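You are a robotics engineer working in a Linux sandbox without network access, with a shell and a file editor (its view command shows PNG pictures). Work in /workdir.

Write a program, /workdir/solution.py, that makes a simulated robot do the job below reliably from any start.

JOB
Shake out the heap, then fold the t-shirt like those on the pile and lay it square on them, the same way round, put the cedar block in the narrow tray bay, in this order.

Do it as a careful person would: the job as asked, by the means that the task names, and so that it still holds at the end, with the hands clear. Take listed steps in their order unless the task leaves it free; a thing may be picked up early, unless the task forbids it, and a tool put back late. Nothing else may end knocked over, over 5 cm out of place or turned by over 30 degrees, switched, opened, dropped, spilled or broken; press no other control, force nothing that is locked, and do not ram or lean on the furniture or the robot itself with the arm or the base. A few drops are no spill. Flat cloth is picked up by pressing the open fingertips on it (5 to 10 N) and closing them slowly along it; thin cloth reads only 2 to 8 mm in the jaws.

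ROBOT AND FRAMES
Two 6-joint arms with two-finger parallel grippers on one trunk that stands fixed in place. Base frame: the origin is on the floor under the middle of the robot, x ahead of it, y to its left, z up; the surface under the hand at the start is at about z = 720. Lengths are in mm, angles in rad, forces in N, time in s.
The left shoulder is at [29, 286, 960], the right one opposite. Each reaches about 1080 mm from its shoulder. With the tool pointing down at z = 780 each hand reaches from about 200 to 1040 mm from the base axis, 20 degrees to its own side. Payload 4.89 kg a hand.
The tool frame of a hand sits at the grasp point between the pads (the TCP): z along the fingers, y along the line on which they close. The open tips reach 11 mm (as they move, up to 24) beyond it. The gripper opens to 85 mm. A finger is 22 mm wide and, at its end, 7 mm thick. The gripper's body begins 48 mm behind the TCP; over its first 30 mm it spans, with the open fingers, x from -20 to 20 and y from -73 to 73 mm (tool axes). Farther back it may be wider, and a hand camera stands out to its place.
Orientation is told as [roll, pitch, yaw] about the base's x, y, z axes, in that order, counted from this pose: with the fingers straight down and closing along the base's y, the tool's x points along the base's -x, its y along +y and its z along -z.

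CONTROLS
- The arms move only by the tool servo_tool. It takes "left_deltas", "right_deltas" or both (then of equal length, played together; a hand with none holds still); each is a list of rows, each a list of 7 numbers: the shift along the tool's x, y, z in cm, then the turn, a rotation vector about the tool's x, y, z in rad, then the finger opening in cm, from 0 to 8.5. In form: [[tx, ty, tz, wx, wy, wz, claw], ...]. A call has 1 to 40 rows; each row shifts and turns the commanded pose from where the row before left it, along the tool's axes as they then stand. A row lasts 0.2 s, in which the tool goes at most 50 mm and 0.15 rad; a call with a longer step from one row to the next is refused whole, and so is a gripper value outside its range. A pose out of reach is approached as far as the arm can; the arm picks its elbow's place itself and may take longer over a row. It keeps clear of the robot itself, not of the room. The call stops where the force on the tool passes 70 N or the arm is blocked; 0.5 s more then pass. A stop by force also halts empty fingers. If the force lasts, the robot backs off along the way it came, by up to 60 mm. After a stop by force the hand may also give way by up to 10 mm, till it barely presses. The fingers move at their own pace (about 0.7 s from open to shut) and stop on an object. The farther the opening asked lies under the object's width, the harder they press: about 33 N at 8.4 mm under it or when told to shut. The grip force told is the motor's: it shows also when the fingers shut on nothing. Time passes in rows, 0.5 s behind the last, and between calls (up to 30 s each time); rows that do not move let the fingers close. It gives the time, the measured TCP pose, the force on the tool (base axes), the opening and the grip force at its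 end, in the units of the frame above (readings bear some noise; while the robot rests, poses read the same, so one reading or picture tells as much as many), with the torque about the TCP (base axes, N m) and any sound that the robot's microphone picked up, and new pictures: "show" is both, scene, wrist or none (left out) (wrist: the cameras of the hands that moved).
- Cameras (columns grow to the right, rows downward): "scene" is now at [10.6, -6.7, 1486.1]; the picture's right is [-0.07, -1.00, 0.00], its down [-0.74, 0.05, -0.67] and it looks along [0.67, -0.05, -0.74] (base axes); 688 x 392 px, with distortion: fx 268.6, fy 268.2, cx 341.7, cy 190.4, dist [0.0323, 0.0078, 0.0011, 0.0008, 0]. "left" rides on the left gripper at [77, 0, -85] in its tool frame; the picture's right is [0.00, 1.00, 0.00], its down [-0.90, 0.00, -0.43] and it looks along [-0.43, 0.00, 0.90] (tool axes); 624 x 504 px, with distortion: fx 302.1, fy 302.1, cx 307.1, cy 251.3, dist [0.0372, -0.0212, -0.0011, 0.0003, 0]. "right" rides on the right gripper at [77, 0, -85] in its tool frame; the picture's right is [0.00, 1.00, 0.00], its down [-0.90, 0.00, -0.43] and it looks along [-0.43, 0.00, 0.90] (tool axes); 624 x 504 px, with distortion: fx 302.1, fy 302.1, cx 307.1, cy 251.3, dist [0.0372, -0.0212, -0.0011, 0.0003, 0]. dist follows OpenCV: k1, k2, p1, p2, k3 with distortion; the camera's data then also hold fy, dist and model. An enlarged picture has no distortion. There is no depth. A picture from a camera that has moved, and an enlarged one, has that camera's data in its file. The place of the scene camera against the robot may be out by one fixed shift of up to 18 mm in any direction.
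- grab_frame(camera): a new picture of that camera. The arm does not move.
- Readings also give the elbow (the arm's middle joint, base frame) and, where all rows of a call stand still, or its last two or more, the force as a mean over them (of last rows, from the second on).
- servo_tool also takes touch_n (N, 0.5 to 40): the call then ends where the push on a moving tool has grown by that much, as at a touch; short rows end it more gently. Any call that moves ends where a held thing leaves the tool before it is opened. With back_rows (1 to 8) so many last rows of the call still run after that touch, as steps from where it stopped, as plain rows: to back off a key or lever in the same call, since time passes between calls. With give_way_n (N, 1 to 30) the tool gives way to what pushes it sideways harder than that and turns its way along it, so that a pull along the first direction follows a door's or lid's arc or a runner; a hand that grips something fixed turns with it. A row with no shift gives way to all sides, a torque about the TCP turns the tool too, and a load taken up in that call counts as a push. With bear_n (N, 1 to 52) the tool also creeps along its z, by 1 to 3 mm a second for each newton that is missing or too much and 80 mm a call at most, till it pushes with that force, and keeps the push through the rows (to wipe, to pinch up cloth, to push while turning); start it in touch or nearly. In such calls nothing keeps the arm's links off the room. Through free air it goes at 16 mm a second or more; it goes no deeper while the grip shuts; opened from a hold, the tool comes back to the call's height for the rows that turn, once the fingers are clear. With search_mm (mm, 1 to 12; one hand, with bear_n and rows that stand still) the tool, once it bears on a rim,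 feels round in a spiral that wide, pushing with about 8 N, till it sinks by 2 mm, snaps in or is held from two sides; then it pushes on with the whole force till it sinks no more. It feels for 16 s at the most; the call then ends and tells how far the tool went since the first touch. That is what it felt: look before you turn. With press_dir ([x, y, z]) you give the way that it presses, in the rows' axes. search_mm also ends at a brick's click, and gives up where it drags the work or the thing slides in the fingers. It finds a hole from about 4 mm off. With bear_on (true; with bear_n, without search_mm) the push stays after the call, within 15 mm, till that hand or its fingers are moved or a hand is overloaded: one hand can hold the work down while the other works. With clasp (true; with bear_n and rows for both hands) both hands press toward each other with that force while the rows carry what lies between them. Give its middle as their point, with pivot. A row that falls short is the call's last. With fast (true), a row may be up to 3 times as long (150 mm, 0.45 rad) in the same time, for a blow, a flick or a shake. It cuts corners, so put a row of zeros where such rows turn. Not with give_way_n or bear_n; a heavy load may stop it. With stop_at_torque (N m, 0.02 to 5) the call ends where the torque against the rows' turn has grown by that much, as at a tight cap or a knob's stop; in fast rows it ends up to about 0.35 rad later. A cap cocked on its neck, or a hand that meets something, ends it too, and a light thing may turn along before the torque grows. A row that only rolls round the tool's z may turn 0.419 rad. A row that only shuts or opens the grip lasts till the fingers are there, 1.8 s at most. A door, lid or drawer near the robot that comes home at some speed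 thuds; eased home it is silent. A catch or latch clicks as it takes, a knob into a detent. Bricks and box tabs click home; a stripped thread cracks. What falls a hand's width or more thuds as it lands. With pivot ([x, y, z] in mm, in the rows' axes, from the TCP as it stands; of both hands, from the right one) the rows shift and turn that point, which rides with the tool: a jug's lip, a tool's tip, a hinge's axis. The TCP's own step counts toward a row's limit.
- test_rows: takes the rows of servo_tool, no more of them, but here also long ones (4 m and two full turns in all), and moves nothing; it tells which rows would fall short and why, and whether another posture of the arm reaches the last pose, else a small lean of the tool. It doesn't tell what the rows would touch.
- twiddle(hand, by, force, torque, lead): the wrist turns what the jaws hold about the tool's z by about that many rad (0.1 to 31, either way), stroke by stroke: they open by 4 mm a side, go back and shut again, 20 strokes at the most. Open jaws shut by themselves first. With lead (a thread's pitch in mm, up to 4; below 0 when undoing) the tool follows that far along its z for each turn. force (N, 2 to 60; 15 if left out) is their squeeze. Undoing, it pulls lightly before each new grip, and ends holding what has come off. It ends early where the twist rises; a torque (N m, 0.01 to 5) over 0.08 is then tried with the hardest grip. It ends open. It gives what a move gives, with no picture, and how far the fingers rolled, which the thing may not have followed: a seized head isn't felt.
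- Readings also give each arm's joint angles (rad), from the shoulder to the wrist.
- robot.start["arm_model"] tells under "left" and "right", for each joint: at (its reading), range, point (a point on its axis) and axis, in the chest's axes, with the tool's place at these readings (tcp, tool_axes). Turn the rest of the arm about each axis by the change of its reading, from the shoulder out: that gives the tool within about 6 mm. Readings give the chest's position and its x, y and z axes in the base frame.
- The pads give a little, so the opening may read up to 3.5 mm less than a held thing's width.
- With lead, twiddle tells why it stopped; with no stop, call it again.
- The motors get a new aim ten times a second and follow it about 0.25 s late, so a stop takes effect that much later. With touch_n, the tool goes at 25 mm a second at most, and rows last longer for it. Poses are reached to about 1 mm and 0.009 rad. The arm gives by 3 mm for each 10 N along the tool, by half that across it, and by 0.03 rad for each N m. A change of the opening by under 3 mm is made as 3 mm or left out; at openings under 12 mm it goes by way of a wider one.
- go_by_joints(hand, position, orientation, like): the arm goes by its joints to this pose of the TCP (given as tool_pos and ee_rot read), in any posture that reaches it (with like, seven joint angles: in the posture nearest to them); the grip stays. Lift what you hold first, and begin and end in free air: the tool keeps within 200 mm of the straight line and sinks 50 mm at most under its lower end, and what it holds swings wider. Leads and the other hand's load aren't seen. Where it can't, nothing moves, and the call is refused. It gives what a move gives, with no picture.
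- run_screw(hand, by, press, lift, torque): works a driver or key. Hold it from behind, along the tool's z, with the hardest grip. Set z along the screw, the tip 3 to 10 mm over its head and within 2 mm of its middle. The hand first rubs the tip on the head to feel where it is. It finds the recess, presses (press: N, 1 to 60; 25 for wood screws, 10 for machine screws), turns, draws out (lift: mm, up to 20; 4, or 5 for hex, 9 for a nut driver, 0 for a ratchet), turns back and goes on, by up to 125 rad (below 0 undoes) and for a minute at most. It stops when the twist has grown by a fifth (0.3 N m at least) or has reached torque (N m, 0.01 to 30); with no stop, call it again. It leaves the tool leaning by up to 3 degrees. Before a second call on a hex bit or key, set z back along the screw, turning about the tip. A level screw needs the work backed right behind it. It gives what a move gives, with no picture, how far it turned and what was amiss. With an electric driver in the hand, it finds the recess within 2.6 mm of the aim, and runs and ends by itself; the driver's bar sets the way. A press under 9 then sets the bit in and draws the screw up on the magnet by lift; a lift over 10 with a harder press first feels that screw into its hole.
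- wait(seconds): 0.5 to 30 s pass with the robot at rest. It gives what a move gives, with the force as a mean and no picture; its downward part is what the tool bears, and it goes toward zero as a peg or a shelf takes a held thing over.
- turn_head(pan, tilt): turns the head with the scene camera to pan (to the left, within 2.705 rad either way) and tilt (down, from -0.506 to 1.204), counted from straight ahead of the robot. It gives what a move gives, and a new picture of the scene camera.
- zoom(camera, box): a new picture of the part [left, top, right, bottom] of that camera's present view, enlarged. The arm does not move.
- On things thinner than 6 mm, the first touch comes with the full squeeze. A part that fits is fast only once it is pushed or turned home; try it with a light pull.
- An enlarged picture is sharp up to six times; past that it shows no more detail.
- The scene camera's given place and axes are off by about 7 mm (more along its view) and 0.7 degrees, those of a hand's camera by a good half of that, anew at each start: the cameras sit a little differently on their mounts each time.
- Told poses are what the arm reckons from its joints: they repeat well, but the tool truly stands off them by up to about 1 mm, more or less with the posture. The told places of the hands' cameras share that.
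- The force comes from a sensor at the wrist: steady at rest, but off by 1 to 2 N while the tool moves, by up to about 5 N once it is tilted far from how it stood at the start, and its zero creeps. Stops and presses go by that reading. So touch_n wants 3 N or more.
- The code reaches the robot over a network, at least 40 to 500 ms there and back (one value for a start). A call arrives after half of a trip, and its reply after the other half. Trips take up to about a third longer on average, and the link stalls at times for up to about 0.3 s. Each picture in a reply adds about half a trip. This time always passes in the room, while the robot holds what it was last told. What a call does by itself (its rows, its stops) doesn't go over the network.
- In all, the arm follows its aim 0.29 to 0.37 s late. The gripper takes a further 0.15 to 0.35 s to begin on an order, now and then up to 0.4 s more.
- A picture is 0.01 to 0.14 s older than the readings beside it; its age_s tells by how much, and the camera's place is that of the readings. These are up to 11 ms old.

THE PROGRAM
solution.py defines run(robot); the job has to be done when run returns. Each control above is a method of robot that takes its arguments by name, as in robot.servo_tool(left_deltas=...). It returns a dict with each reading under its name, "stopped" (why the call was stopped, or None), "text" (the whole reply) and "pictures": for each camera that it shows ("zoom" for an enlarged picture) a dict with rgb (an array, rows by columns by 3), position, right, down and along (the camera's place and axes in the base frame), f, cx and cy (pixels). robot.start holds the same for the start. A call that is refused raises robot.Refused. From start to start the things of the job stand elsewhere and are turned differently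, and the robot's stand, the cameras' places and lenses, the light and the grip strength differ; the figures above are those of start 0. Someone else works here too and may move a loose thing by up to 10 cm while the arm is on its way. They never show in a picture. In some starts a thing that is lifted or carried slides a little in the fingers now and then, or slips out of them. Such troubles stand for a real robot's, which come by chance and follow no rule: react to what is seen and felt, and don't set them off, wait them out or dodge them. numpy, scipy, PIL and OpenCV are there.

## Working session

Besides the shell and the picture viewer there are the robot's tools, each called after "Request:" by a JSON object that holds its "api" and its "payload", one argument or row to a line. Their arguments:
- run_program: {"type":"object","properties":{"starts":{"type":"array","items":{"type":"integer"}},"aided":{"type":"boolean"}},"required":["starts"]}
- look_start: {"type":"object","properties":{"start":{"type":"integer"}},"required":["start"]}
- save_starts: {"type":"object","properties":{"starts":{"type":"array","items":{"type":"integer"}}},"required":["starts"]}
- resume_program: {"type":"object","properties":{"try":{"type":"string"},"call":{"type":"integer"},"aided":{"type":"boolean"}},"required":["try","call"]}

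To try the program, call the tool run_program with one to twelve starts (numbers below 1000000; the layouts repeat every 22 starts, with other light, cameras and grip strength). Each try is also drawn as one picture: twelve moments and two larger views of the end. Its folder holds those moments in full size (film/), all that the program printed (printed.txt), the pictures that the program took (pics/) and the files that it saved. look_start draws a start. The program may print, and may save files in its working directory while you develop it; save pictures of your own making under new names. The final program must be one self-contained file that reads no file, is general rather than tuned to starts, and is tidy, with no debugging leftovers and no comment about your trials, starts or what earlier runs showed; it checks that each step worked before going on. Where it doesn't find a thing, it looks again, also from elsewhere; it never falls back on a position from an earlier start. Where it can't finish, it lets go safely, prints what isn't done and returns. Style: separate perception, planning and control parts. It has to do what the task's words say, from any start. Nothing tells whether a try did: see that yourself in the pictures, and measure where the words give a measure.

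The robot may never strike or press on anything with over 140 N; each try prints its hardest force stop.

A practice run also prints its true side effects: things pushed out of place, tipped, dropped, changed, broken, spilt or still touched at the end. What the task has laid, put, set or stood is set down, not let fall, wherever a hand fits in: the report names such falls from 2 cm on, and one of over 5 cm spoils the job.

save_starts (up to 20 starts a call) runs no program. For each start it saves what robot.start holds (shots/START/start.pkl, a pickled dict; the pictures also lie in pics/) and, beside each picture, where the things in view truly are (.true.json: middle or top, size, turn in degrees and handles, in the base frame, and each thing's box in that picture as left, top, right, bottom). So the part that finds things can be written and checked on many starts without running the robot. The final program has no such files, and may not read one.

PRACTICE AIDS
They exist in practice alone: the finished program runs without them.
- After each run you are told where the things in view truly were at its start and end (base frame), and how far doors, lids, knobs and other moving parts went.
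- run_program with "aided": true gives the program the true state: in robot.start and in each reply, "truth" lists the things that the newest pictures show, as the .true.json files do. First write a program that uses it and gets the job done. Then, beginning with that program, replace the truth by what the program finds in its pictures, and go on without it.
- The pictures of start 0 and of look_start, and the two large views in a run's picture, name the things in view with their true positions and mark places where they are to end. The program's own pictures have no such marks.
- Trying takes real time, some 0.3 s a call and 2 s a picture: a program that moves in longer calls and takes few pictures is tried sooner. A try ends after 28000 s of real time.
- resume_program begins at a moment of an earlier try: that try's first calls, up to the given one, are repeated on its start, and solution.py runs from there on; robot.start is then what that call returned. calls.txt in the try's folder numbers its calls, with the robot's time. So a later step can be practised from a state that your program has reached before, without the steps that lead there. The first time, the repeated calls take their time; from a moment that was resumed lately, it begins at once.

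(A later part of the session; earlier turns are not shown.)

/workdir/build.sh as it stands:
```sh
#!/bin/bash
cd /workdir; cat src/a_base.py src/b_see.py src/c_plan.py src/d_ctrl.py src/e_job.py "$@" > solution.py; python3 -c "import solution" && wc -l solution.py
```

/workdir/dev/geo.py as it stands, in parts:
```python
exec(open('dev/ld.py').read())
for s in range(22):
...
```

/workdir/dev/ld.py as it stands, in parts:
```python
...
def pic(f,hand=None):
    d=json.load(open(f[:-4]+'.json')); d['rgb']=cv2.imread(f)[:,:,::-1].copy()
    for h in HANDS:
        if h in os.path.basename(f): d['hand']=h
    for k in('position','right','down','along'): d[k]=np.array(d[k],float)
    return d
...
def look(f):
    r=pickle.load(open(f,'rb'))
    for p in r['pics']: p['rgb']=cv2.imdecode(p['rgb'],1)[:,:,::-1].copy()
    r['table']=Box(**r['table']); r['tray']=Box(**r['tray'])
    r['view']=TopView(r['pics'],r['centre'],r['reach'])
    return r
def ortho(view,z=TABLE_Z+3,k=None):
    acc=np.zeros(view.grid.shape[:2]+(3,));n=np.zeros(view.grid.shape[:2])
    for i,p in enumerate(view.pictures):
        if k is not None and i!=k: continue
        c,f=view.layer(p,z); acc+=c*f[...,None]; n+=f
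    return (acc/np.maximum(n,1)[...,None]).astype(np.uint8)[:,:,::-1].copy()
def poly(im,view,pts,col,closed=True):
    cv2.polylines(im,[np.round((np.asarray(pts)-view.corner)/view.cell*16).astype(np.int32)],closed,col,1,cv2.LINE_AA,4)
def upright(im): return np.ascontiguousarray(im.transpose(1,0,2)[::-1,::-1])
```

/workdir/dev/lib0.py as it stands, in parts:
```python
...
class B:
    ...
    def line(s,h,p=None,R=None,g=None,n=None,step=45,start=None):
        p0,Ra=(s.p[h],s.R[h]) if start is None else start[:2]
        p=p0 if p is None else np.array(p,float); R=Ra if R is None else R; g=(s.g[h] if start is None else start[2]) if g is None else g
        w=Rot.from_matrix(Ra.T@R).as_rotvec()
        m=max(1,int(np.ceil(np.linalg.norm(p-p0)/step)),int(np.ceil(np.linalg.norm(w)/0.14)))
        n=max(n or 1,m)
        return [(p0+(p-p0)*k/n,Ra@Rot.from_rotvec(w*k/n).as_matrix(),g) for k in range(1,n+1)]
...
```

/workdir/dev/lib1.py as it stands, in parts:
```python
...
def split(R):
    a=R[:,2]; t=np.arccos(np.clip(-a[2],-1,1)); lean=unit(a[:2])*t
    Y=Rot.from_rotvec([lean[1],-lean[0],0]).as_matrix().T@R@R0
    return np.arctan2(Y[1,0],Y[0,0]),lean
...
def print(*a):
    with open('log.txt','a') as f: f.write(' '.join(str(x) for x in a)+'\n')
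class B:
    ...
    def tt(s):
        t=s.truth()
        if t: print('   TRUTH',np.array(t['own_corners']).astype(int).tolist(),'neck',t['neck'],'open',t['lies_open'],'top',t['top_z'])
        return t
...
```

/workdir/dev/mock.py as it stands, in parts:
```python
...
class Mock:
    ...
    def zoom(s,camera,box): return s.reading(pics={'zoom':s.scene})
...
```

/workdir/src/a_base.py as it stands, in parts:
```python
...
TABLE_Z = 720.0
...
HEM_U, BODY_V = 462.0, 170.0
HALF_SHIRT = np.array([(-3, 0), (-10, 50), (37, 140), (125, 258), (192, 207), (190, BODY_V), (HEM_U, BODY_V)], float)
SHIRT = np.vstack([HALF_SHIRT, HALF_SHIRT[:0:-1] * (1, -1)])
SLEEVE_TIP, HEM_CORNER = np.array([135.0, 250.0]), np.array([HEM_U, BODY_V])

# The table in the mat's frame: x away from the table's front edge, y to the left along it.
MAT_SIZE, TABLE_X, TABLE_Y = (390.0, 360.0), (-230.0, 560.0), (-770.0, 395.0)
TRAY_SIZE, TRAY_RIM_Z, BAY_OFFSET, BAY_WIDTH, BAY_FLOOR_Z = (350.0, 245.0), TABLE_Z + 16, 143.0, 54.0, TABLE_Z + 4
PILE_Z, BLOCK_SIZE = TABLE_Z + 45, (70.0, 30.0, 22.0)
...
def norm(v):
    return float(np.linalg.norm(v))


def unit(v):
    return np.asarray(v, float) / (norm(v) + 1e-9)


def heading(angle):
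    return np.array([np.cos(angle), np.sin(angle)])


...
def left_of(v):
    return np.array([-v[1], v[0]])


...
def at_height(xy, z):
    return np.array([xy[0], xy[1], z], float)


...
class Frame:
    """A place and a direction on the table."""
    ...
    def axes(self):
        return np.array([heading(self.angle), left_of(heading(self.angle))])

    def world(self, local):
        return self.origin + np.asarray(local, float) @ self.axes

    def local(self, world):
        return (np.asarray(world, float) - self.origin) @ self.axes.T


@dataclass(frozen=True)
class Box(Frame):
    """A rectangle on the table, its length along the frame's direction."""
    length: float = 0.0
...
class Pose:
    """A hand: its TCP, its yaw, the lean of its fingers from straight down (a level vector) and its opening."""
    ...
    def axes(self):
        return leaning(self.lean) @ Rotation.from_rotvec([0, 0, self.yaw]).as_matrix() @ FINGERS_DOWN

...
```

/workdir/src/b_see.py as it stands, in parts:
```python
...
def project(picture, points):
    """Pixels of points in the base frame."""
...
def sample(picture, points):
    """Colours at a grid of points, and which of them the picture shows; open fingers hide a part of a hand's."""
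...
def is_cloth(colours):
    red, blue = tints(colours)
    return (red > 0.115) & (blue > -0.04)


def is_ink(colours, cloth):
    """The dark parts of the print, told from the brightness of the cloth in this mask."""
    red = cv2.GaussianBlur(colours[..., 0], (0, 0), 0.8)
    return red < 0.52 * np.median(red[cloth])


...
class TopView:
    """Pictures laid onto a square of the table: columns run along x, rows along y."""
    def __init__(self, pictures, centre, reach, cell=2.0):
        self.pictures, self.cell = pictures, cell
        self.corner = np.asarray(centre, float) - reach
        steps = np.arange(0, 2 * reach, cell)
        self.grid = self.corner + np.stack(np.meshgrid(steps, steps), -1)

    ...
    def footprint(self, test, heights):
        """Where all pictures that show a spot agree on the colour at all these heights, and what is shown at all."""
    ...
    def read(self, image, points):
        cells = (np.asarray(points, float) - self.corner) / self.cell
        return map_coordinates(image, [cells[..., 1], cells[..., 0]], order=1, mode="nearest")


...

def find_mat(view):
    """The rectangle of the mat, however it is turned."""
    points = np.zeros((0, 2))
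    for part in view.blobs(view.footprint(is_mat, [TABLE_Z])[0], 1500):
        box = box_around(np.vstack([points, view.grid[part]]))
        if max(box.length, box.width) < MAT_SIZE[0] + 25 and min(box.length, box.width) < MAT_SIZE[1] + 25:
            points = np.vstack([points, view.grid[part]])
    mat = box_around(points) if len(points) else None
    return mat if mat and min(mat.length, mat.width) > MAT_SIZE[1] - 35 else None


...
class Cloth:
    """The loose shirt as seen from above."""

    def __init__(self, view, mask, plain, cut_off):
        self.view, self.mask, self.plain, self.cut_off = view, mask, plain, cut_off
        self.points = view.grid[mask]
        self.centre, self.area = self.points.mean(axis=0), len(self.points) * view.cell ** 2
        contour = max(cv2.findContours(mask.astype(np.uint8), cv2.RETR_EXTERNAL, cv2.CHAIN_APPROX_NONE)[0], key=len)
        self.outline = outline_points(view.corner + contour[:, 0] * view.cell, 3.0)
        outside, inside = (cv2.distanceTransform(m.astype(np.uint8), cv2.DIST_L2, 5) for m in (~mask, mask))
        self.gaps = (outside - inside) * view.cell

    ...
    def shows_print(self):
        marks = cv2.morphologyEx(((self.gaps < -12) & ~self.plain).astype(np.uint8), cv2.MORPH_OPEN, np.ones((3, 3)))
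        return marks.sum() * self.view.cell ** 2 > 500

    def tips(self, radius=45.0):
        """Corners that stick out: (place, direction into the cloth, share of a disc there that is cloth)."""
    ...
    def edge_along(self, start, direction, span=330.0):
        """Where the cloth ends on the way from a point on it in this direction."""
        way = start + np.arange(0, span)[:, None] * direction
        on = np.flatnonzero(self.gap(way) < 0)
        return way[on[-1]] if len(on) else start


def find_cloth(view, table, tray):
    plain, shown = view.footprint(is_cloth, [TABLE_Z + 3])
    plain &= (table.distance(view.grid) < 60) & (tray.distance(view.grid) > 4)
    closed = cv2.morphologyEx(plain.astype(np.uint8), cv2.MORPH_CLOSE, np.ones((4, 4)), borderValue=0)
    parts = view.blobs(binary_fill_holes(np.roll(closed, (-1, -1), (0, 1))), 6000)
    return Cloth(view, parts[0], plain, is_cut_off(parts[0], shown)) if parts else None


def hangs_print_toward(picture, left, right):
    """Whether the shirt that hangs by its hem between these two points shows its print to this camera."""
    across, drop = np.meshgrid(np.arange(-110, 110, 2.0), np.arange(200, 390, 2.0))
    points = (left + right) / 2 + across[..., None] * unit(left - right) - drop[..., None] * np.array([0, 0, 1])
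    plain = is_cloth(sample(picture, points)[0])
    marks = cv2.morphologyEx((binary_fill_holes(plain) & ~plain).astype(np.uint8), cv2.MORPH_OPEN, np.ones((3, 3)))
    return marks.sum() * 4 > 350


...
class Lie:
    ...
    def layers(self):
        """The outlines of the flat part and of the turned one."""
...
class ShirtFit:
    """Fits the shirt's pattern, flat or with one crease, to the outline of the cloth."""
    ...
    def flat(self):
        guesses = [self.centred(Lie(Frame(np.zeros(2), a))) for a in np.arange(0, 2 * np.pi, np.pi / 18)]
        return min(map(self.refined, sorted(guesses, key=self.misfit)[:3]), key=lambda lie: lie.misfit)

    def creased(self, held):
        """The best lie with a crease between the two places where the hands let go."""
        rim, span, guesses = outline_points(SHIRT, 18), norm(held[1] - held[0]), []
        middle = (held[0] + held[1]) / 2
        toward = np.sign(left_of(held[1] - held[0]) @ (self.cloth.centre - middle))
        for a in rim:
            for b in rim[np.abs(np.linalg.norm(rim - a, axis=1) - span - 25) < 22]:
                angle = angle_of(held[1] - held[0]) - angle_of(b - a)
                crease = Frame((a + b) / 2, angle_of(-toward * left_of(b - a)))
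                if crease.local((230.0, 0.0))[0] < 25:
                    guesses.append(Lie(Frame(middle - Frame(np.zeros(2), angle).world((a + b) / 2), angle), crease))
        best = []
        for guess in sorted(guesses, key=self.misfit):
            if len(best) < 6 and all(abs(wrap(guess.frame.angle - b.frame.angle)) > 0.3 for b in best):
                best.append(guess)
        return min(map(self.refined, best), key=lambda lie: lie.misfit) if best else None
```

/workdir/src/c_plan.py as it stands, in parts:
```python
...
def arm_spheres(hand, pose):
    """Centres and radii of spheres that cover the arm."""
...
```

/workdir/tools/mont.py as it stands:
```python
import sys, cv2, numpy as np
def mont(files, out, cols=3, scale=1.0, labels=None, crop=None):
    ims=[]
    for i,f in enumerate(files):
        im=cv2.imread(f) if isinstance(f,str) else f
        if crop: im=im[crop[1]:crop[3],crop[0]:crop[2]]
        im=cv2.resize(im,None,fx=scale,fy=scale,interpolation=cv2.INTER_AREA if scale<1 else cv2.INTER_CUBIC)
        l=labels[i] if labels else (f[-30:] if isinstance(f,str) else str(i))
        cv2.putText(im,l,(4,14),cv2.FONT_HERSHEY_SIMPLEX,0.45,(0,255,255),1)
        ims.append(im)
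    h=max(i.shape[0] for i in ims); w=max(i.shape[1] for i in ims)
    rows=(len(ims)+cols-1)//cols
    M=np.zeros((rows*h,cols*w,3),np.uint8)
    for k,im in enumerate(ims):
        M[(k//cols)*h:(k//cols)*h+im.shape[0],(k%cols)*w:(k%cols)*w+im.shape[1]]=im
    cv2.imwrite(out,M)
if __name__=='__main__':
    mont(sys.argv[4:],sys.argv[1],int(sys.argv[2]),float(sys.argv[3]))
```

Request:
{"api": "run_program", "payload": {
  "starts": [0,4,21],
  "aided": true
}}

```text
start 0: the program ran to its end; ended at 17 s after 10 calls; force stops 0; side effects: none; picture: runs/012_start0/film.png
truly, at the start (base frame, mm): pink t-shirt middle [695.0, 29.0, 755.0], its own corners (two of the hem, then the upper outer ends) [[700.0, 110.0, 722.0], [718.0, 34.0, 721.0], [597.0, 12.0, 721.0], [768.0, 90.0, 723.0]], the middle of its top edge [642.0, -62.0, 721.0], 17% lying open; cedar block middle [540.0, 277.0, 731.0], turned -103.0 degrees; narrow tray bay top [566.0, -317.0, 724.0], turned -112.0 degrees; folded pink t-shirt middle [724.0, -376.0, 755.0], turned -111.0 degrees; white clothes tray middle [699.0, -370.0, 728.0], turned -112.0 degrees
truly, at the end (base frame, mm): pink t-shirt middle [695.0, 29.0, 755.0], its own corners (two of the hem, then the upper outer ends) [[700.0, 110.0, 722.0], [718.0, 34.0, 721.0], [597.0, 12.0, 721.0], [768.0, 90.0, 723.0]], the middle of its top edge [642.0, -62.0, 721.0], 17% lying open; folded pink t-shirt middle [724.0, -376.0, 755.0], turned -111.0 degrees; white clothes tray middle [699.0, -370.0, 728.0], turned -112.0 degrees

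start 4: the program ran to its end; ended at 14 s after 10 calls; force stops 0; side effects: none; picture: runs/012_start4/film.png
truly, at the start (base frame, mm): pink t-shirt middle [656.0, 15.0, 755.0], its own corners (two of the hem, then the upper outer ends) [[710.0, -45.0, 722.0], [644.0, -4.0, 721.0], [714.0, 97.0, 721.0], [648.0, -79.0, 723.0]], the middle of its top edge [629.0, 117.0, 721.0], 17% lying open; cedar block middle [392.0, 63.0, 731.0], turned -57.0 degrees; narrow tray bay top [934.0, -423.0, 724.0], turned -56.0 degrees
truly, at the end (base frame, mm): narrow tray bay top [934.0, -423.0, 724.0], turned -56.0 degrees

start 21: the program ran to its end; ended at 19 s after 10 calls; force stops 0; side effects: none; picture: runs/012_start21/film.png
truly, at the start (base frame, mm): pink t-shirt middle [592.0, -673.0, 755.0], its own corners (two of the hem, then the upper outer ends) [[538.0, -613.0, 722.0], [605.0, -654.0, 721.0], [534.0, -755.0, 721.0], [601.0, -579.0, 723.0]], the middle of its top edge [621.0, -776.0, 722.0], 17% lying open; cedar block middle [731.0, -97.0, 731.0], turned -117.0 degrees; narrow tray bay top [191.0, -672.0, 724.0], turned -141.0 degrees; folded pink t-shirt middle [301.0, -801.0, 755.0], turned -140.0 degrees; folded black t-shirt middle [298.0, -812.0, 734.0], turned -142.0 degrees; white clothes tray middle [282.0, -784.0, 728.0], turned -141.0 degrees
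truly, at the end (base frame, mm):
```

```bash
cd /workdir; python3 tools/mont.py v/p.png 3 0.8 $(for s in 0 4 21; do ls runs/012_start$s/pics/*scene.png | tail -3; done)
```

```text
(no output)
```

View /workdir/v/p.png

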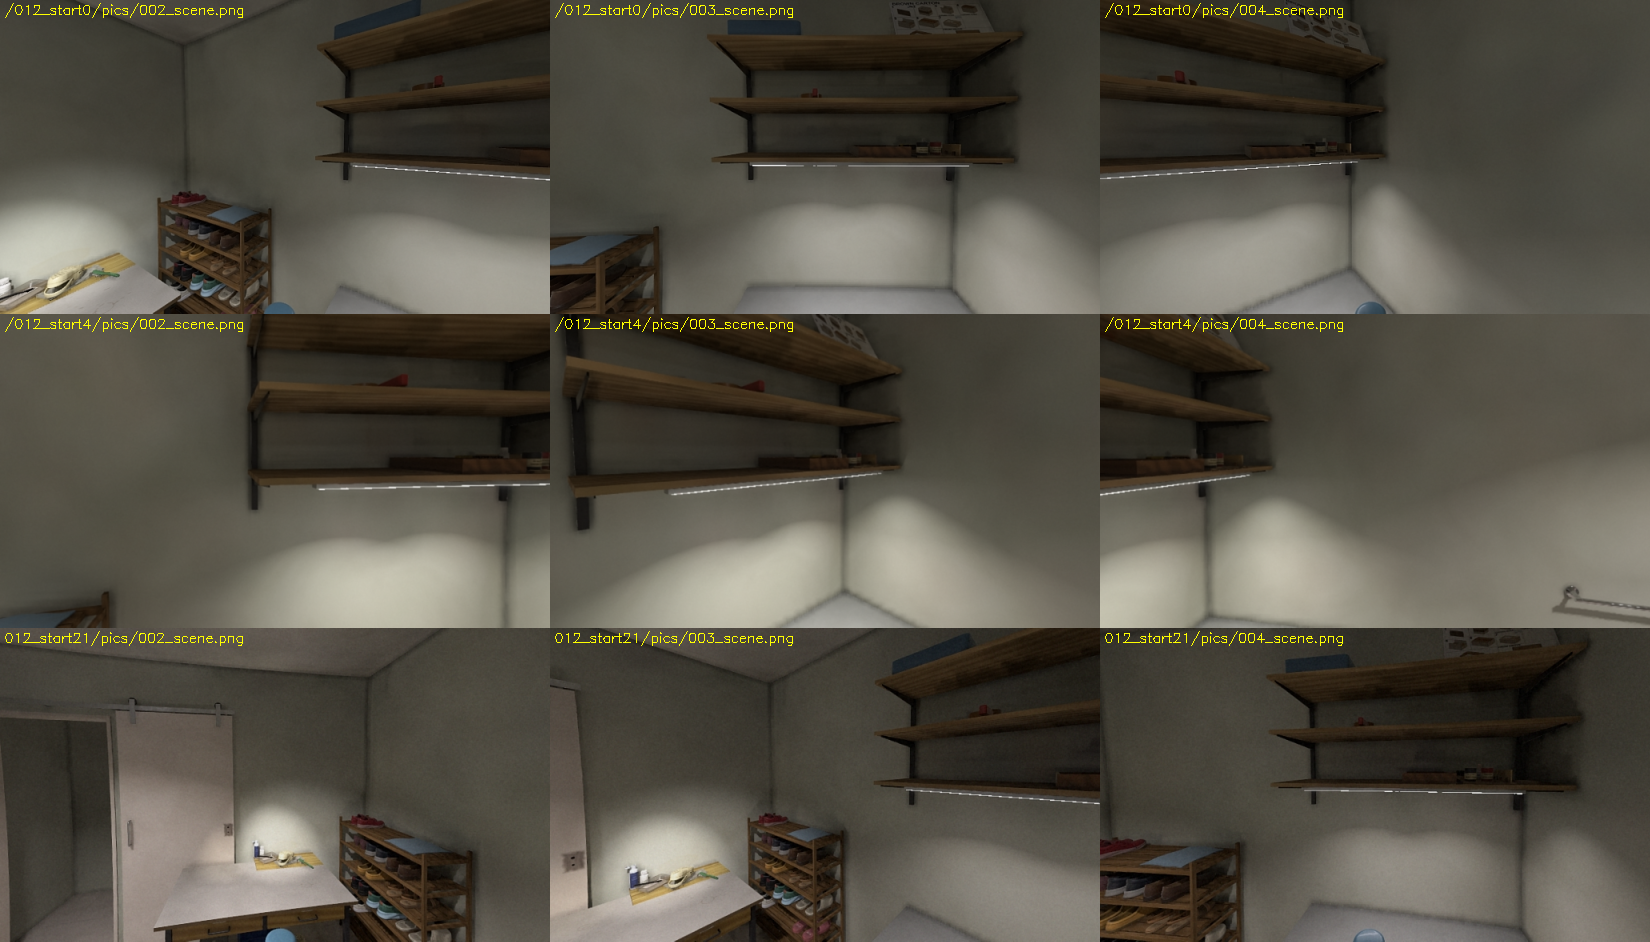

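```bash
cd /workdir; python3 - <<'EOF'
exec(open('dev/ld.py').read())
ims=[]
for f,(x,y) in (('0/pics/003',(205,200)),('4/pics/002',(315,200)),('21/pics/004',(218,197)),('0/pics/004',(350,197)),('4/pics/004',(208,193)),('21/pics/004',(590,200))):
    im=cv2.imread(f'runs/012_start{f}_scene.png')[y-30:y+50,x-40:x+60].astype(float); im=np.clip(im*2.2,0,255).astype(np.uint8)
    im=cv2.resize(im,None,fx=5,fy=5,interpolation=cv2.INTER_CUBIC)
    for k in range(0,100,10): cv2.putText(im,str(x-40+k),(k*5,395),0,0.35,(0,255,0)); cv2.line(im,(k*5+2,375),(k*5+2,385),(0,255,0))
    for k in range(10,80,10): cv2.putText(im,str(y-30+k),(12,k*5+5),0,0.35,(0,255,0)); cv2.line(im,(0,k*5+2),(10,k*5+2),(0,255,0))
    ims.append(im)
mont(ims,'v/p.png',3,1.0)
EOF
```

```text
(no output)
```

View /workdir/v/p.png

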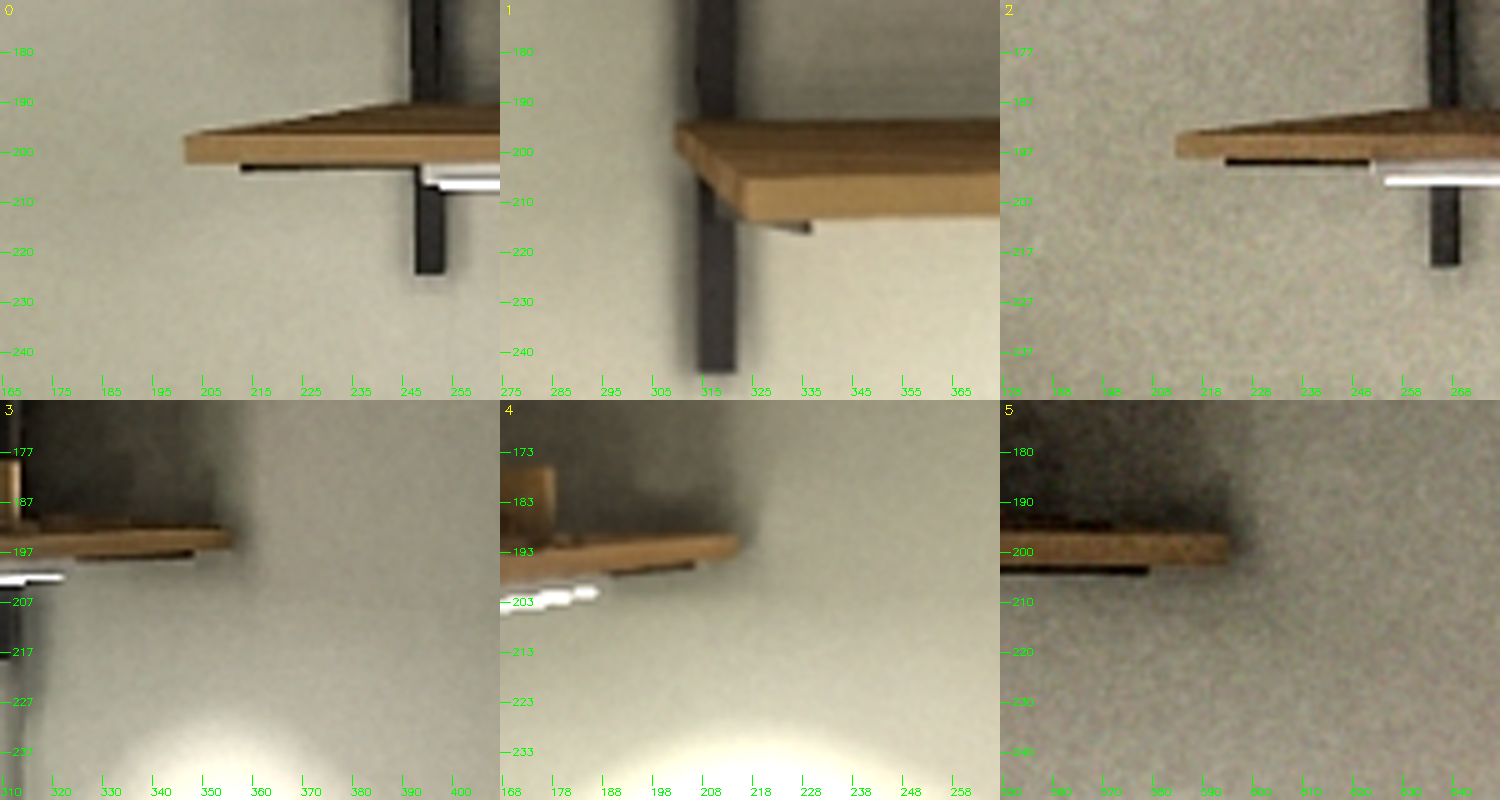

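```bash
cd /workdir; python3 - <<'EOF'
exec(open('dev/ld.py').read())
mats={0:Frame(np.array([686.,49]),0),4:Frame(np.array([663.,24]),np.pi/4),21:Frame(np.array([668.,-380]),-np.pi/4)}
def tri(obs):
    P=[(pic(f'runs/012_start{s}/pics/{n}_scene.png'),mats[s],np.array(u)) for s,n,u in obs]
    r=least_squares(lambda x:np.concatenate([project(p,at_height(m.world(x[:2]),x[2]))-u for p,m,u in P]),[300,100,1400.])
    print(r.x.round(),r.fun.round(1))
tri([(0,'003',(201.5,202)),(4,'002',(323.5,213.5)),(21,'004',(213,198))])
tri([(0,'004',(356,196)),(4,'004',(215,194)),(21,'004',(595,202))])
tri([(0,'003',(250.5,224)),(4,'002',(317.5,244)),(21,'004',(266.5,220))])
tri([(0,'003',(252,208)),(4,'002',(396,219)),(21,'004',(254.5,204))])
m=mats[4]
for p,yaw in (((628,313,1192),0),((631,345,1190),0),((630,323,1202),0),((633,306,1205),0),((713,231,1170),0)):
    c,r=arm_spheres('left',Pose(np.array(p,float),yaw)); L=np.c_[m.local(c[:,:2]),c[:,2]]
    k=np.argmax(L[:,0]+r-np.where(L[:,2]+r<1400,1e3,0)); print(p,L[k].round(),r[k], L[[17,18,26,27,35]].round().tolist())
EOF
```

```text
[ 217.  406. 1494.] [-0.1 -0.6  0.   0.3  0.1  0.1]
[ 196. -779. 1499.] [-0.2 -1.1 -0.1 -1.2  0.   1.5]
[ 585.  376. 1354.] [-0.3 -0.   0.  -0.1  0.2  0.2]
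[ 231.  249. 1475.] [-0.3 -1.5  0.   1.2  0.3 -0.5]
(628, 313, 1192) [ 191.  390. 1434.] 52 [[191.0, 390.0, 1434.0], [191.0, 390.0, 1434.0], [106.0, 296.0, 1434.0], [76.0, 323.0, 1434.0], [180.0, 229.0, 1434.0]]
(631, 345, 1190) [ 207.  411. 1432.] 52 [[207.0, 411.0, 1432.0], [207.0, 411.0, 1432.0], [127.0, 313.0, 1432.0], [96.0, 338.0, 1432.0], [204.0, 250.0, 1432.0]]
(630, 323, 1202) [ 197.  396. 1444.] 52 [[197.0, 396.0, 1444.0], [197.0, 396.0, 1444.0], [113.0, 301.0, 1444.0], [83.0, 327.0, 1444.0], [188.0, 235.0, 1444.0]]
(633, 306, 1205) [ 192.  382. 1447.] 52 [[192.0, 382.0, 1447.0], [192.0, 382.0, 1447.0], [105.0, 289.0, 1447.0], [76.0, 316.0, 1447.0], [178.0, 221.0, 1447.0]]
(713, 231, 1170) [ 214.  269. 1412.] 52 [[214.0, 269.0, 1412.0], [214.0, 269.0, 1412.0], [117.0, 187.0, 1412.0], [91.0, 218.0, 1412.0], [182.0, 111.0, 1412.0]]
```

```bash
cd /workdir; python3 - <<'EOF'
s=open('src/b_see.py').read()
s=s.replace('''        for a in rim:
            for b in rim[np.abs(np.linalg.norm(rim - a, axis=1) - span - 25) < 22]:''','''        for a in rim:
            for b in rim[np.abs(np.linalg.norm(rim - a, axis=1) - min(span + 15, 530)) < 34]:''')
open('src/b_see.py','w').write(s)
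EOF
cat > dev/t_fit.py <<'EOF'
exec(open('dev/ld.py').read())
ims=[];labs=[]
for spec in sys.argv[2:]:
    d,ns=spec.split(':')
    for n in ns.split(','):
        r=look(f'runs/{d}/look{int(n):02d}.pkl'); c=find_cloth(r['view'],r['table'],r['tray']); t0=time.time()
        fit=ShirtFit(c); fl=fit.flat(); cr=fit.creased(r['released']) if r['released'] is not None else None
        lie=cr if cr and cr.misfit<fl.misfit-0.02 else fl
        v=TopView(r['pics'],c.centre,360,1.8); im=ortho(v)
        for L,col in zip(lie.layers(),((0,255,0),(255,255,0))):
            if L is not None: poly(im,v,L,col)
        for t,i,sh in c.tips(): poly(im,v,[t,t+20*i],(0,255,255),False)
        ims.append(upright(im)); labs.append(f"{d[4:]}:{n} f{fl.misfit:.2f} c{cr.misfit if cr else 9:.2f} {time.time()-t0:.1f}s")
mont(ims,'v/l.png',int(sys.argv[1]),1.0,labs)
EOF
python3 dev/t_fit.py 4 010_start0:4,12,20 010_start7:4,6,10,12 010_start19:4,6,8 010_start4:14,15
```

```text
(no output)
```

View /workdir/v/l.png

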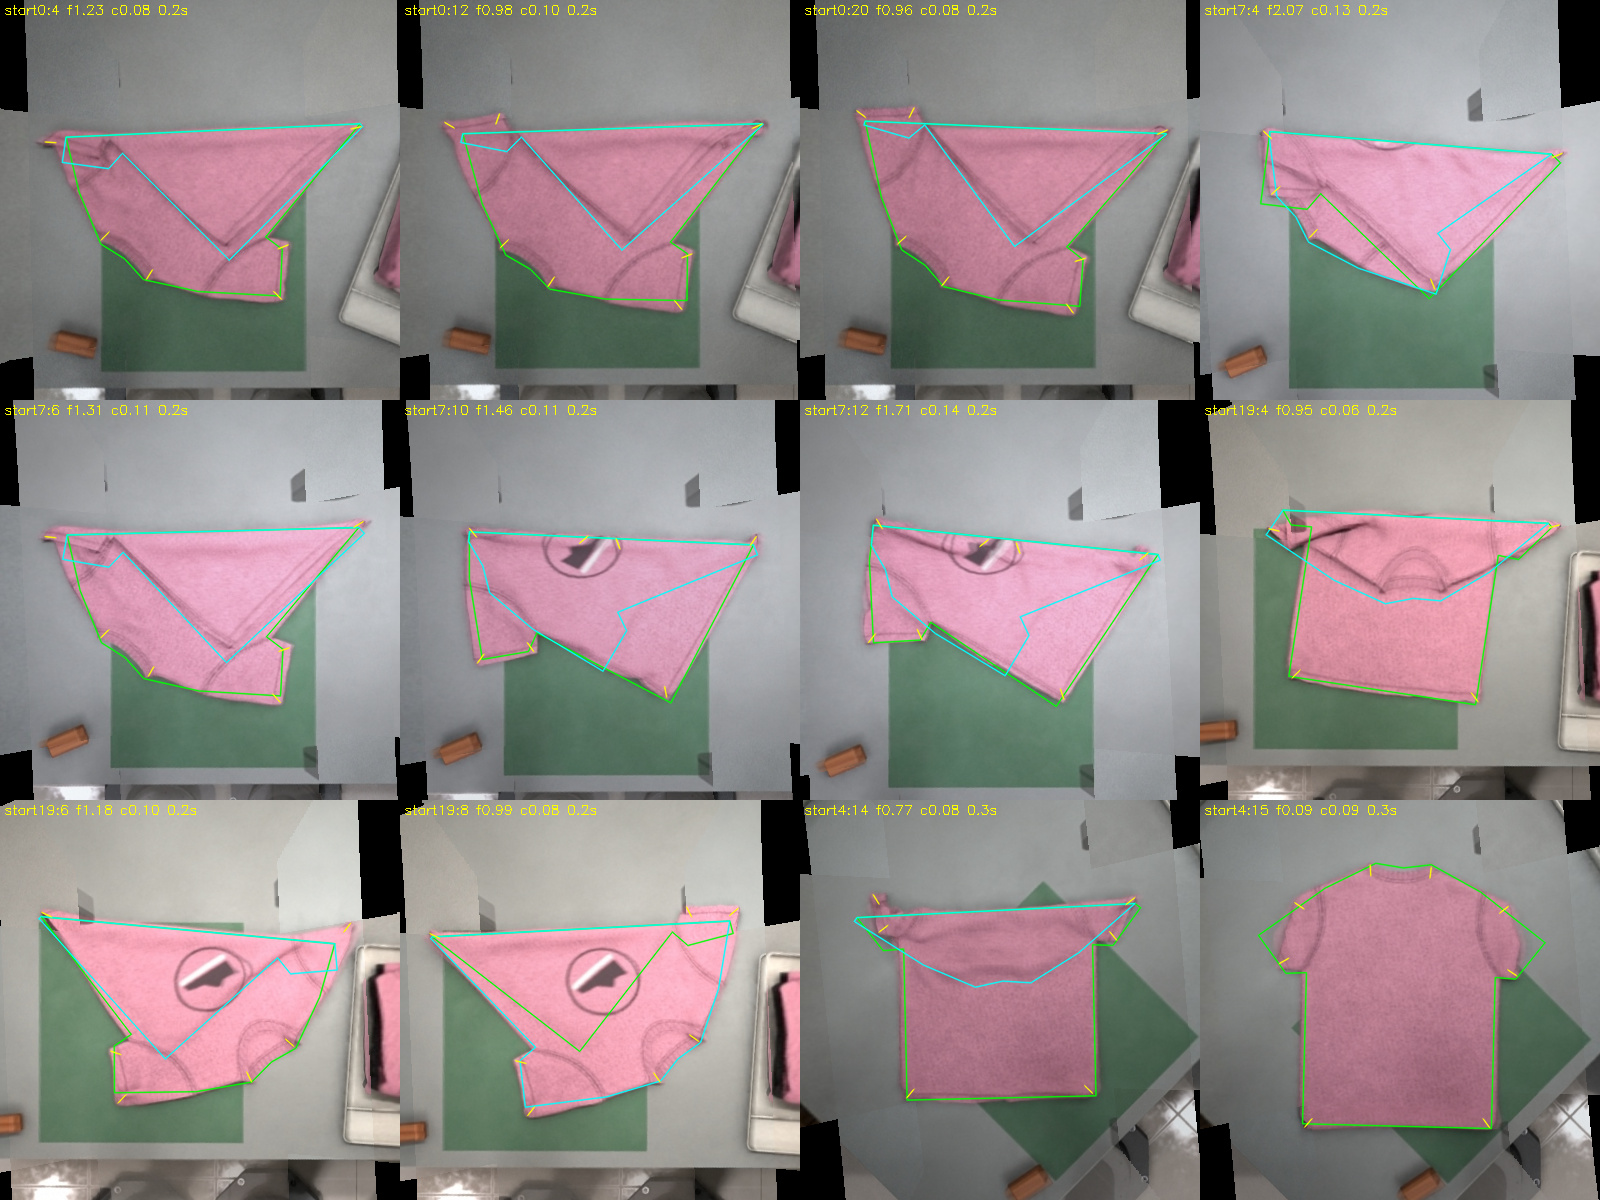

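```bash
cd /workdir; python3 - <<'EOF'
s=open('src/a_base.py').read()
s=s.replace("(37, 140), (125, 258), (192, 207), (190, BODY_V)","(37, 140), (122, 268), (194, 214), (190, BODY_V)")
s=s.replace("SLEEVE_TIP, HEM_CORNER = np.array([135.0, 250.0])","SLEEVE_TIP, HEM_CORNER = np.array([125.0, 262.0])")
s=s.replace('''# The table in the mat's frame: x away from the table's front edge, y to the left along it.
MAT_SIZE, TABLE_X, TABLE_Y = (390.0, 360.0), (-230.0, 560.0), (-770.0, 395.0)
''','''# The table and the wall shelf over it in the mat's frame: x away from the table's front edge, y to the left along it.
MAT_SIZE, TABLE_X, TABLE_Y = (390.0, 360.0), (-230.0, 560.0), (-770.0, 395.0)
SHELF_X, SHELF_Z = 205.0, 1475.0
''')
s=s.replace('''    def local(self, world):
        return (np.asarray(world, float) - self.origin) @ self.axes.T
''','''    def local(self, world):
        return (np.asarray(world, float) - self.origin) @ self.axes.T

    def carried(self, before, after):
        """Where this ends when it rides on something that goes from one frame to another."""
        return replace(self, origin=after.world(before.local(self.origin)), angle=self.angle + after.angle - before.angle)
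''')
open('src/a_base.py','w').write(s)

s=open('src/b_see.py').read()
s=s.replace('''    def __init__(self, view, mask, plain, cut_off):
        self.view, self.mask, self.plain, self.cut_off = view, mask, plain, cut_off''','''    def __init__(self, view, mask, cut_off):
        self.view, self.mask, self.cut_off = view, mask, cut_off''')
s=s.replace('''        marks = cv2.morphologyEx(((self.gaps < -12) & ~self.plain).astype(np.uint8), cv2.MORPH_OPEN, np.ones((3, 3)))
        return marks.sum() * self.view.cell ** 2 > 500
''','''        ink = self.view.footprint(lambda colours: is_ink(colours, self.mask), [TABLE_Z + 5])[0]
        return solid_area(ink & (self.gaps < -40), self.view.cell) > 500
''')
s=s.replace("Cloth(view, parts[0], plain, is_cut_off","Cloth(view, parts[0], is_cut_off")
s=s.replace('''def find_mat(view):''','''def solid_area(mask, cell):
    """The area of a mask without its thin lines."""
    return float(cv2.morphologyEx(mask.astype(np.uint8), cv2.MORPH_OPEN, np.ones((4, 4))).sum()) * cell ** 2


def find_mat(view):''')
s=s.replace('''    across, drop = np.meshgrid(np.arange(-110, 110, 2.0), np.arange(200, 390, 2.0))
    points = (left + right) / 2 + across[..., None] * unit(left - right) - drop[..., None] * np.array([0, 0, 1])
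    plain = is_cloth(sample(picture, points)[0])
    marks = cv2.morphologyEx((binary_fill_holes(plain) & ~plain).astype(np.uint8), cv2.MORPH_OPEN, np.ones((3, 3)))
    return marks.sum() * 4 > 350
''','''    across, drop = np.meshgrid(np.arange(-100, 100, 2.0), np.arange(170, 360, 2.0))
    points = (left + right) / 2 + across[..., None] * unit(left - right) - drop[..., None] * np.array([0, 0, 1])
    colours = sample(picture, points)[0]
    cloth = binary_fill_holes(is_cloth(colours))
    return cloth.any() and solid_area(cloth & is_ink(colours, cloth), 2.0) > 500
''')
s=s.replace('''def find_cloth(view, table, tray):''','''def measure_flat(cloth, frame):
    """The shirt's frame as its sides and hem give it, and the worst flaw in the outline of its body."""
    def edges(stations, way):
        return frame.local([cloth.edge_along(frame.world(at), heading(frame.angle + way)) for at in stations])

    along, across = np.arange(230.0, 431, 20), np.arange(-120.0, 121, 20)
    for _ in range(2):
        left, right = (edges([(u, 0) for u in along], way)[:, 1] for way in (np.pi / 2, -np.pi / 2))
        hem, top = (edges([(230, v) for v in across], way)[:, 0] for way in (0, np.pi))
        slope, offset = np.polyfit(along, (left + right) / 2, 1)
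        frame = Frame(frame.world((np.median(hem) - HEM_U, offset)), frame.angle + slope)
    shoulders = np.interp(np.abs(across), HALF_SHIRT[:3, 1], HALF_SHIRT[:3, 0])
    return frame, float(np.abs(np.r_[left - right - 2 * BODY_V, hem - HEM_U, top - shoulders]).max())


def find_cloth(view, table, tray):''')
open('src/b_see.py','w').write(s)
EOF
cat > dev/t_flat.py <<'EOF'
exec(open('dev/ld.py').read())
for spec in sys.argv[1:]:
    d,ns=spec.split(':')
    for n in ns.split(','):
        r=look(f'runs/{d}/look{int(n):02d}.pkl'); c=find_cloth(r['view'],r['table'],r['tray']); fl=ShirtFit(c).flat(); fr,flaw=measure_flat(c,fl.frame)
        ink=c.view.footprint(lambda colours: is_ink(colours, c.mask), [TABLE_Z + 5])[0]
        top=[round(fr.local(c.edge_along(fr.world((230,v)),-heading(fr.angle)))[0]) for v in range(-120,121,20)]
        w=[round(norm(c.edge_along(fr.world((u,0)),left_of(heading(fr.angle)))-c.edge_along(fr.world((u,0)),-left_of(heading(fr.angle))))) for u in range(230,451,40)]
        print(d,n,'misfit %.2f flaw %.0f'%(fl.misfit,flaw),'ink',solid_area(ink&(c.gaps<-40),2),top,w,'neck',fr.local(r['truth']['neck'][:2]).round(),fr.local(np.array(r['truth']['own_corners'])[:,:2]).round().tolist())
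EOF
python3 dev/t_flat.py 010_start4:15 010_start7:14,15,16,18,21 010_start19:6,8 | cut -c1-260
python3 - <<'EOF'
exec(open('/workdir/dev/ld.py').read())
ims=[]
for f in sorted(glob.glob('/workdir/runs/010_start[47]/pics/*zoom.png'))[:5]:
    p=pic(f); l,r=(np.array([776,272,1200.]),np.array([776,-66,1200.])) if 'start4' in f else (np.array([788,220,1200.]),np.array([787,-115,1200.]))
    across, drop = np.meshgrid(np.arange(-100, 100, 2.0), np.arange(170, 360, 2.0))
    pts=(l+r)/2+across[...,None]*unit(l-r)-drop[...,None]*np.array([0,0,1]); col=sample(p,pts)[0]; cl=binary_fill_holes(is_cloth(col))
    print(f[-30:],solid_area(cl&is_ink(col,cl),2)); ims+= [col[:,:,::-1].copy(),np.dstack([cl*100,is_ink(col,cl)*255,cl*0]).astype(np.uint8)]
mont(ims,'/workdir/v/p.png',10,1.6)
EOF
```

```text
010_start4 15 misfit 0.12 flaw 14 ink 0.0 [21, 12, 2, -9, -1, 5, 4, 2, -3, 0, 8, 16, 24] [351, 351, 351, 354, 354, 353] neck [ 3. -3.] [[442.0, 161.0], [463.0, -169.0], [134.0, -178.0], [129.0, 177.0]]
010_start7 14 misfit 0.34 flaw 28 ink 0.0 [48, 37, 26, 12, 15, 16, 14, 9, 10, 24, 29, 37, 48] [313, 316, 319, 321, 326, 323] neck [13. -6.] [[473.0, 142.0], [458.0, -169.0], [129.0, -145.0], [148.0, 195.0]]
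010_start7 15 misfit 0.20 flaw 16 ink 0.0 [28, 20, 13, 9, 7, 8, 4, -3, -7, -3, 8, 16, 24] [333, 339, 339, 339, 340, 341] neck [2. 4.] [[465.0, 161.0], [466.0, -162.0], [112.0, -154.0], [122.0, 199.0]]
010_start7 16 misfit 0.20 flaw 16 ink 0.0 [28, 22, 15, 10, 7, 7, 6, 1, -6, -2, 9, 16, 24] [333, 339, 342, 341, 342, 343] neck [4. 3.] [[469.0, 163.0], [475.0, -161.0], [104.0, -158.0], [122.0, 199.0]]
010_start7 18 misfit 0.17 flaw 19 ink 0.0 [26, 19, 15, 10, 10, 9, 6, 3, -4, -5, 6, 13, 20] [339, 345, 345, 346, 347, 346] neck [5. 1.] [[466.0, 164.0], [476.0, -163.0], [100.0, -152.0], [116.0, 203.0]]
010_start7 21 misfit 0.16 flaw 19 ink 0.0 [26, 18, 15, 11, 9, 9, 7, 5, -1, -4, 6, 14, 21] [339, 341, 345, 345, 347, 347] neck [6. 2.] [[468.0, 167.0], [471.0, -164.0], [106.0, -160.0], [125.0, 198.0]]
010_start19 6 misfit 1.20 flaw 203 ink 1156.0 [89, 90, 92, 94, 95, 92, 106, 116, 122, 127, 151, 172, 192] [330, 344, 353, 300, 197, 161] neck [115.  19.] [[306.0, 69.0], [601.0, -15.0], [316.0, 213.0], [108.0, -261.0]]
010_start19 8 misfit 1.00 flaw 186 ink 1184.0 [70, 73, 75, 77, 79, 79, 79, 95, 107, 115, 121, 147, 172] [338, 347, 355, 312, 197, 160] neck [106.  39.] [[296.0, 54.0], [593.0, -30.0], [320.0, 219.0], [83.0, -246.0]]
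s/010_start4/pics/204_zoom.png 1496.0
s/010_start7/pics/182_zoom.png 0.0
s/010_start7/pics/198_zoom.png 1992.0
s/010_start7/pics/214_zoom.png 1936.0
s/010_start7/pics/230_zoom.png 1888.0
```

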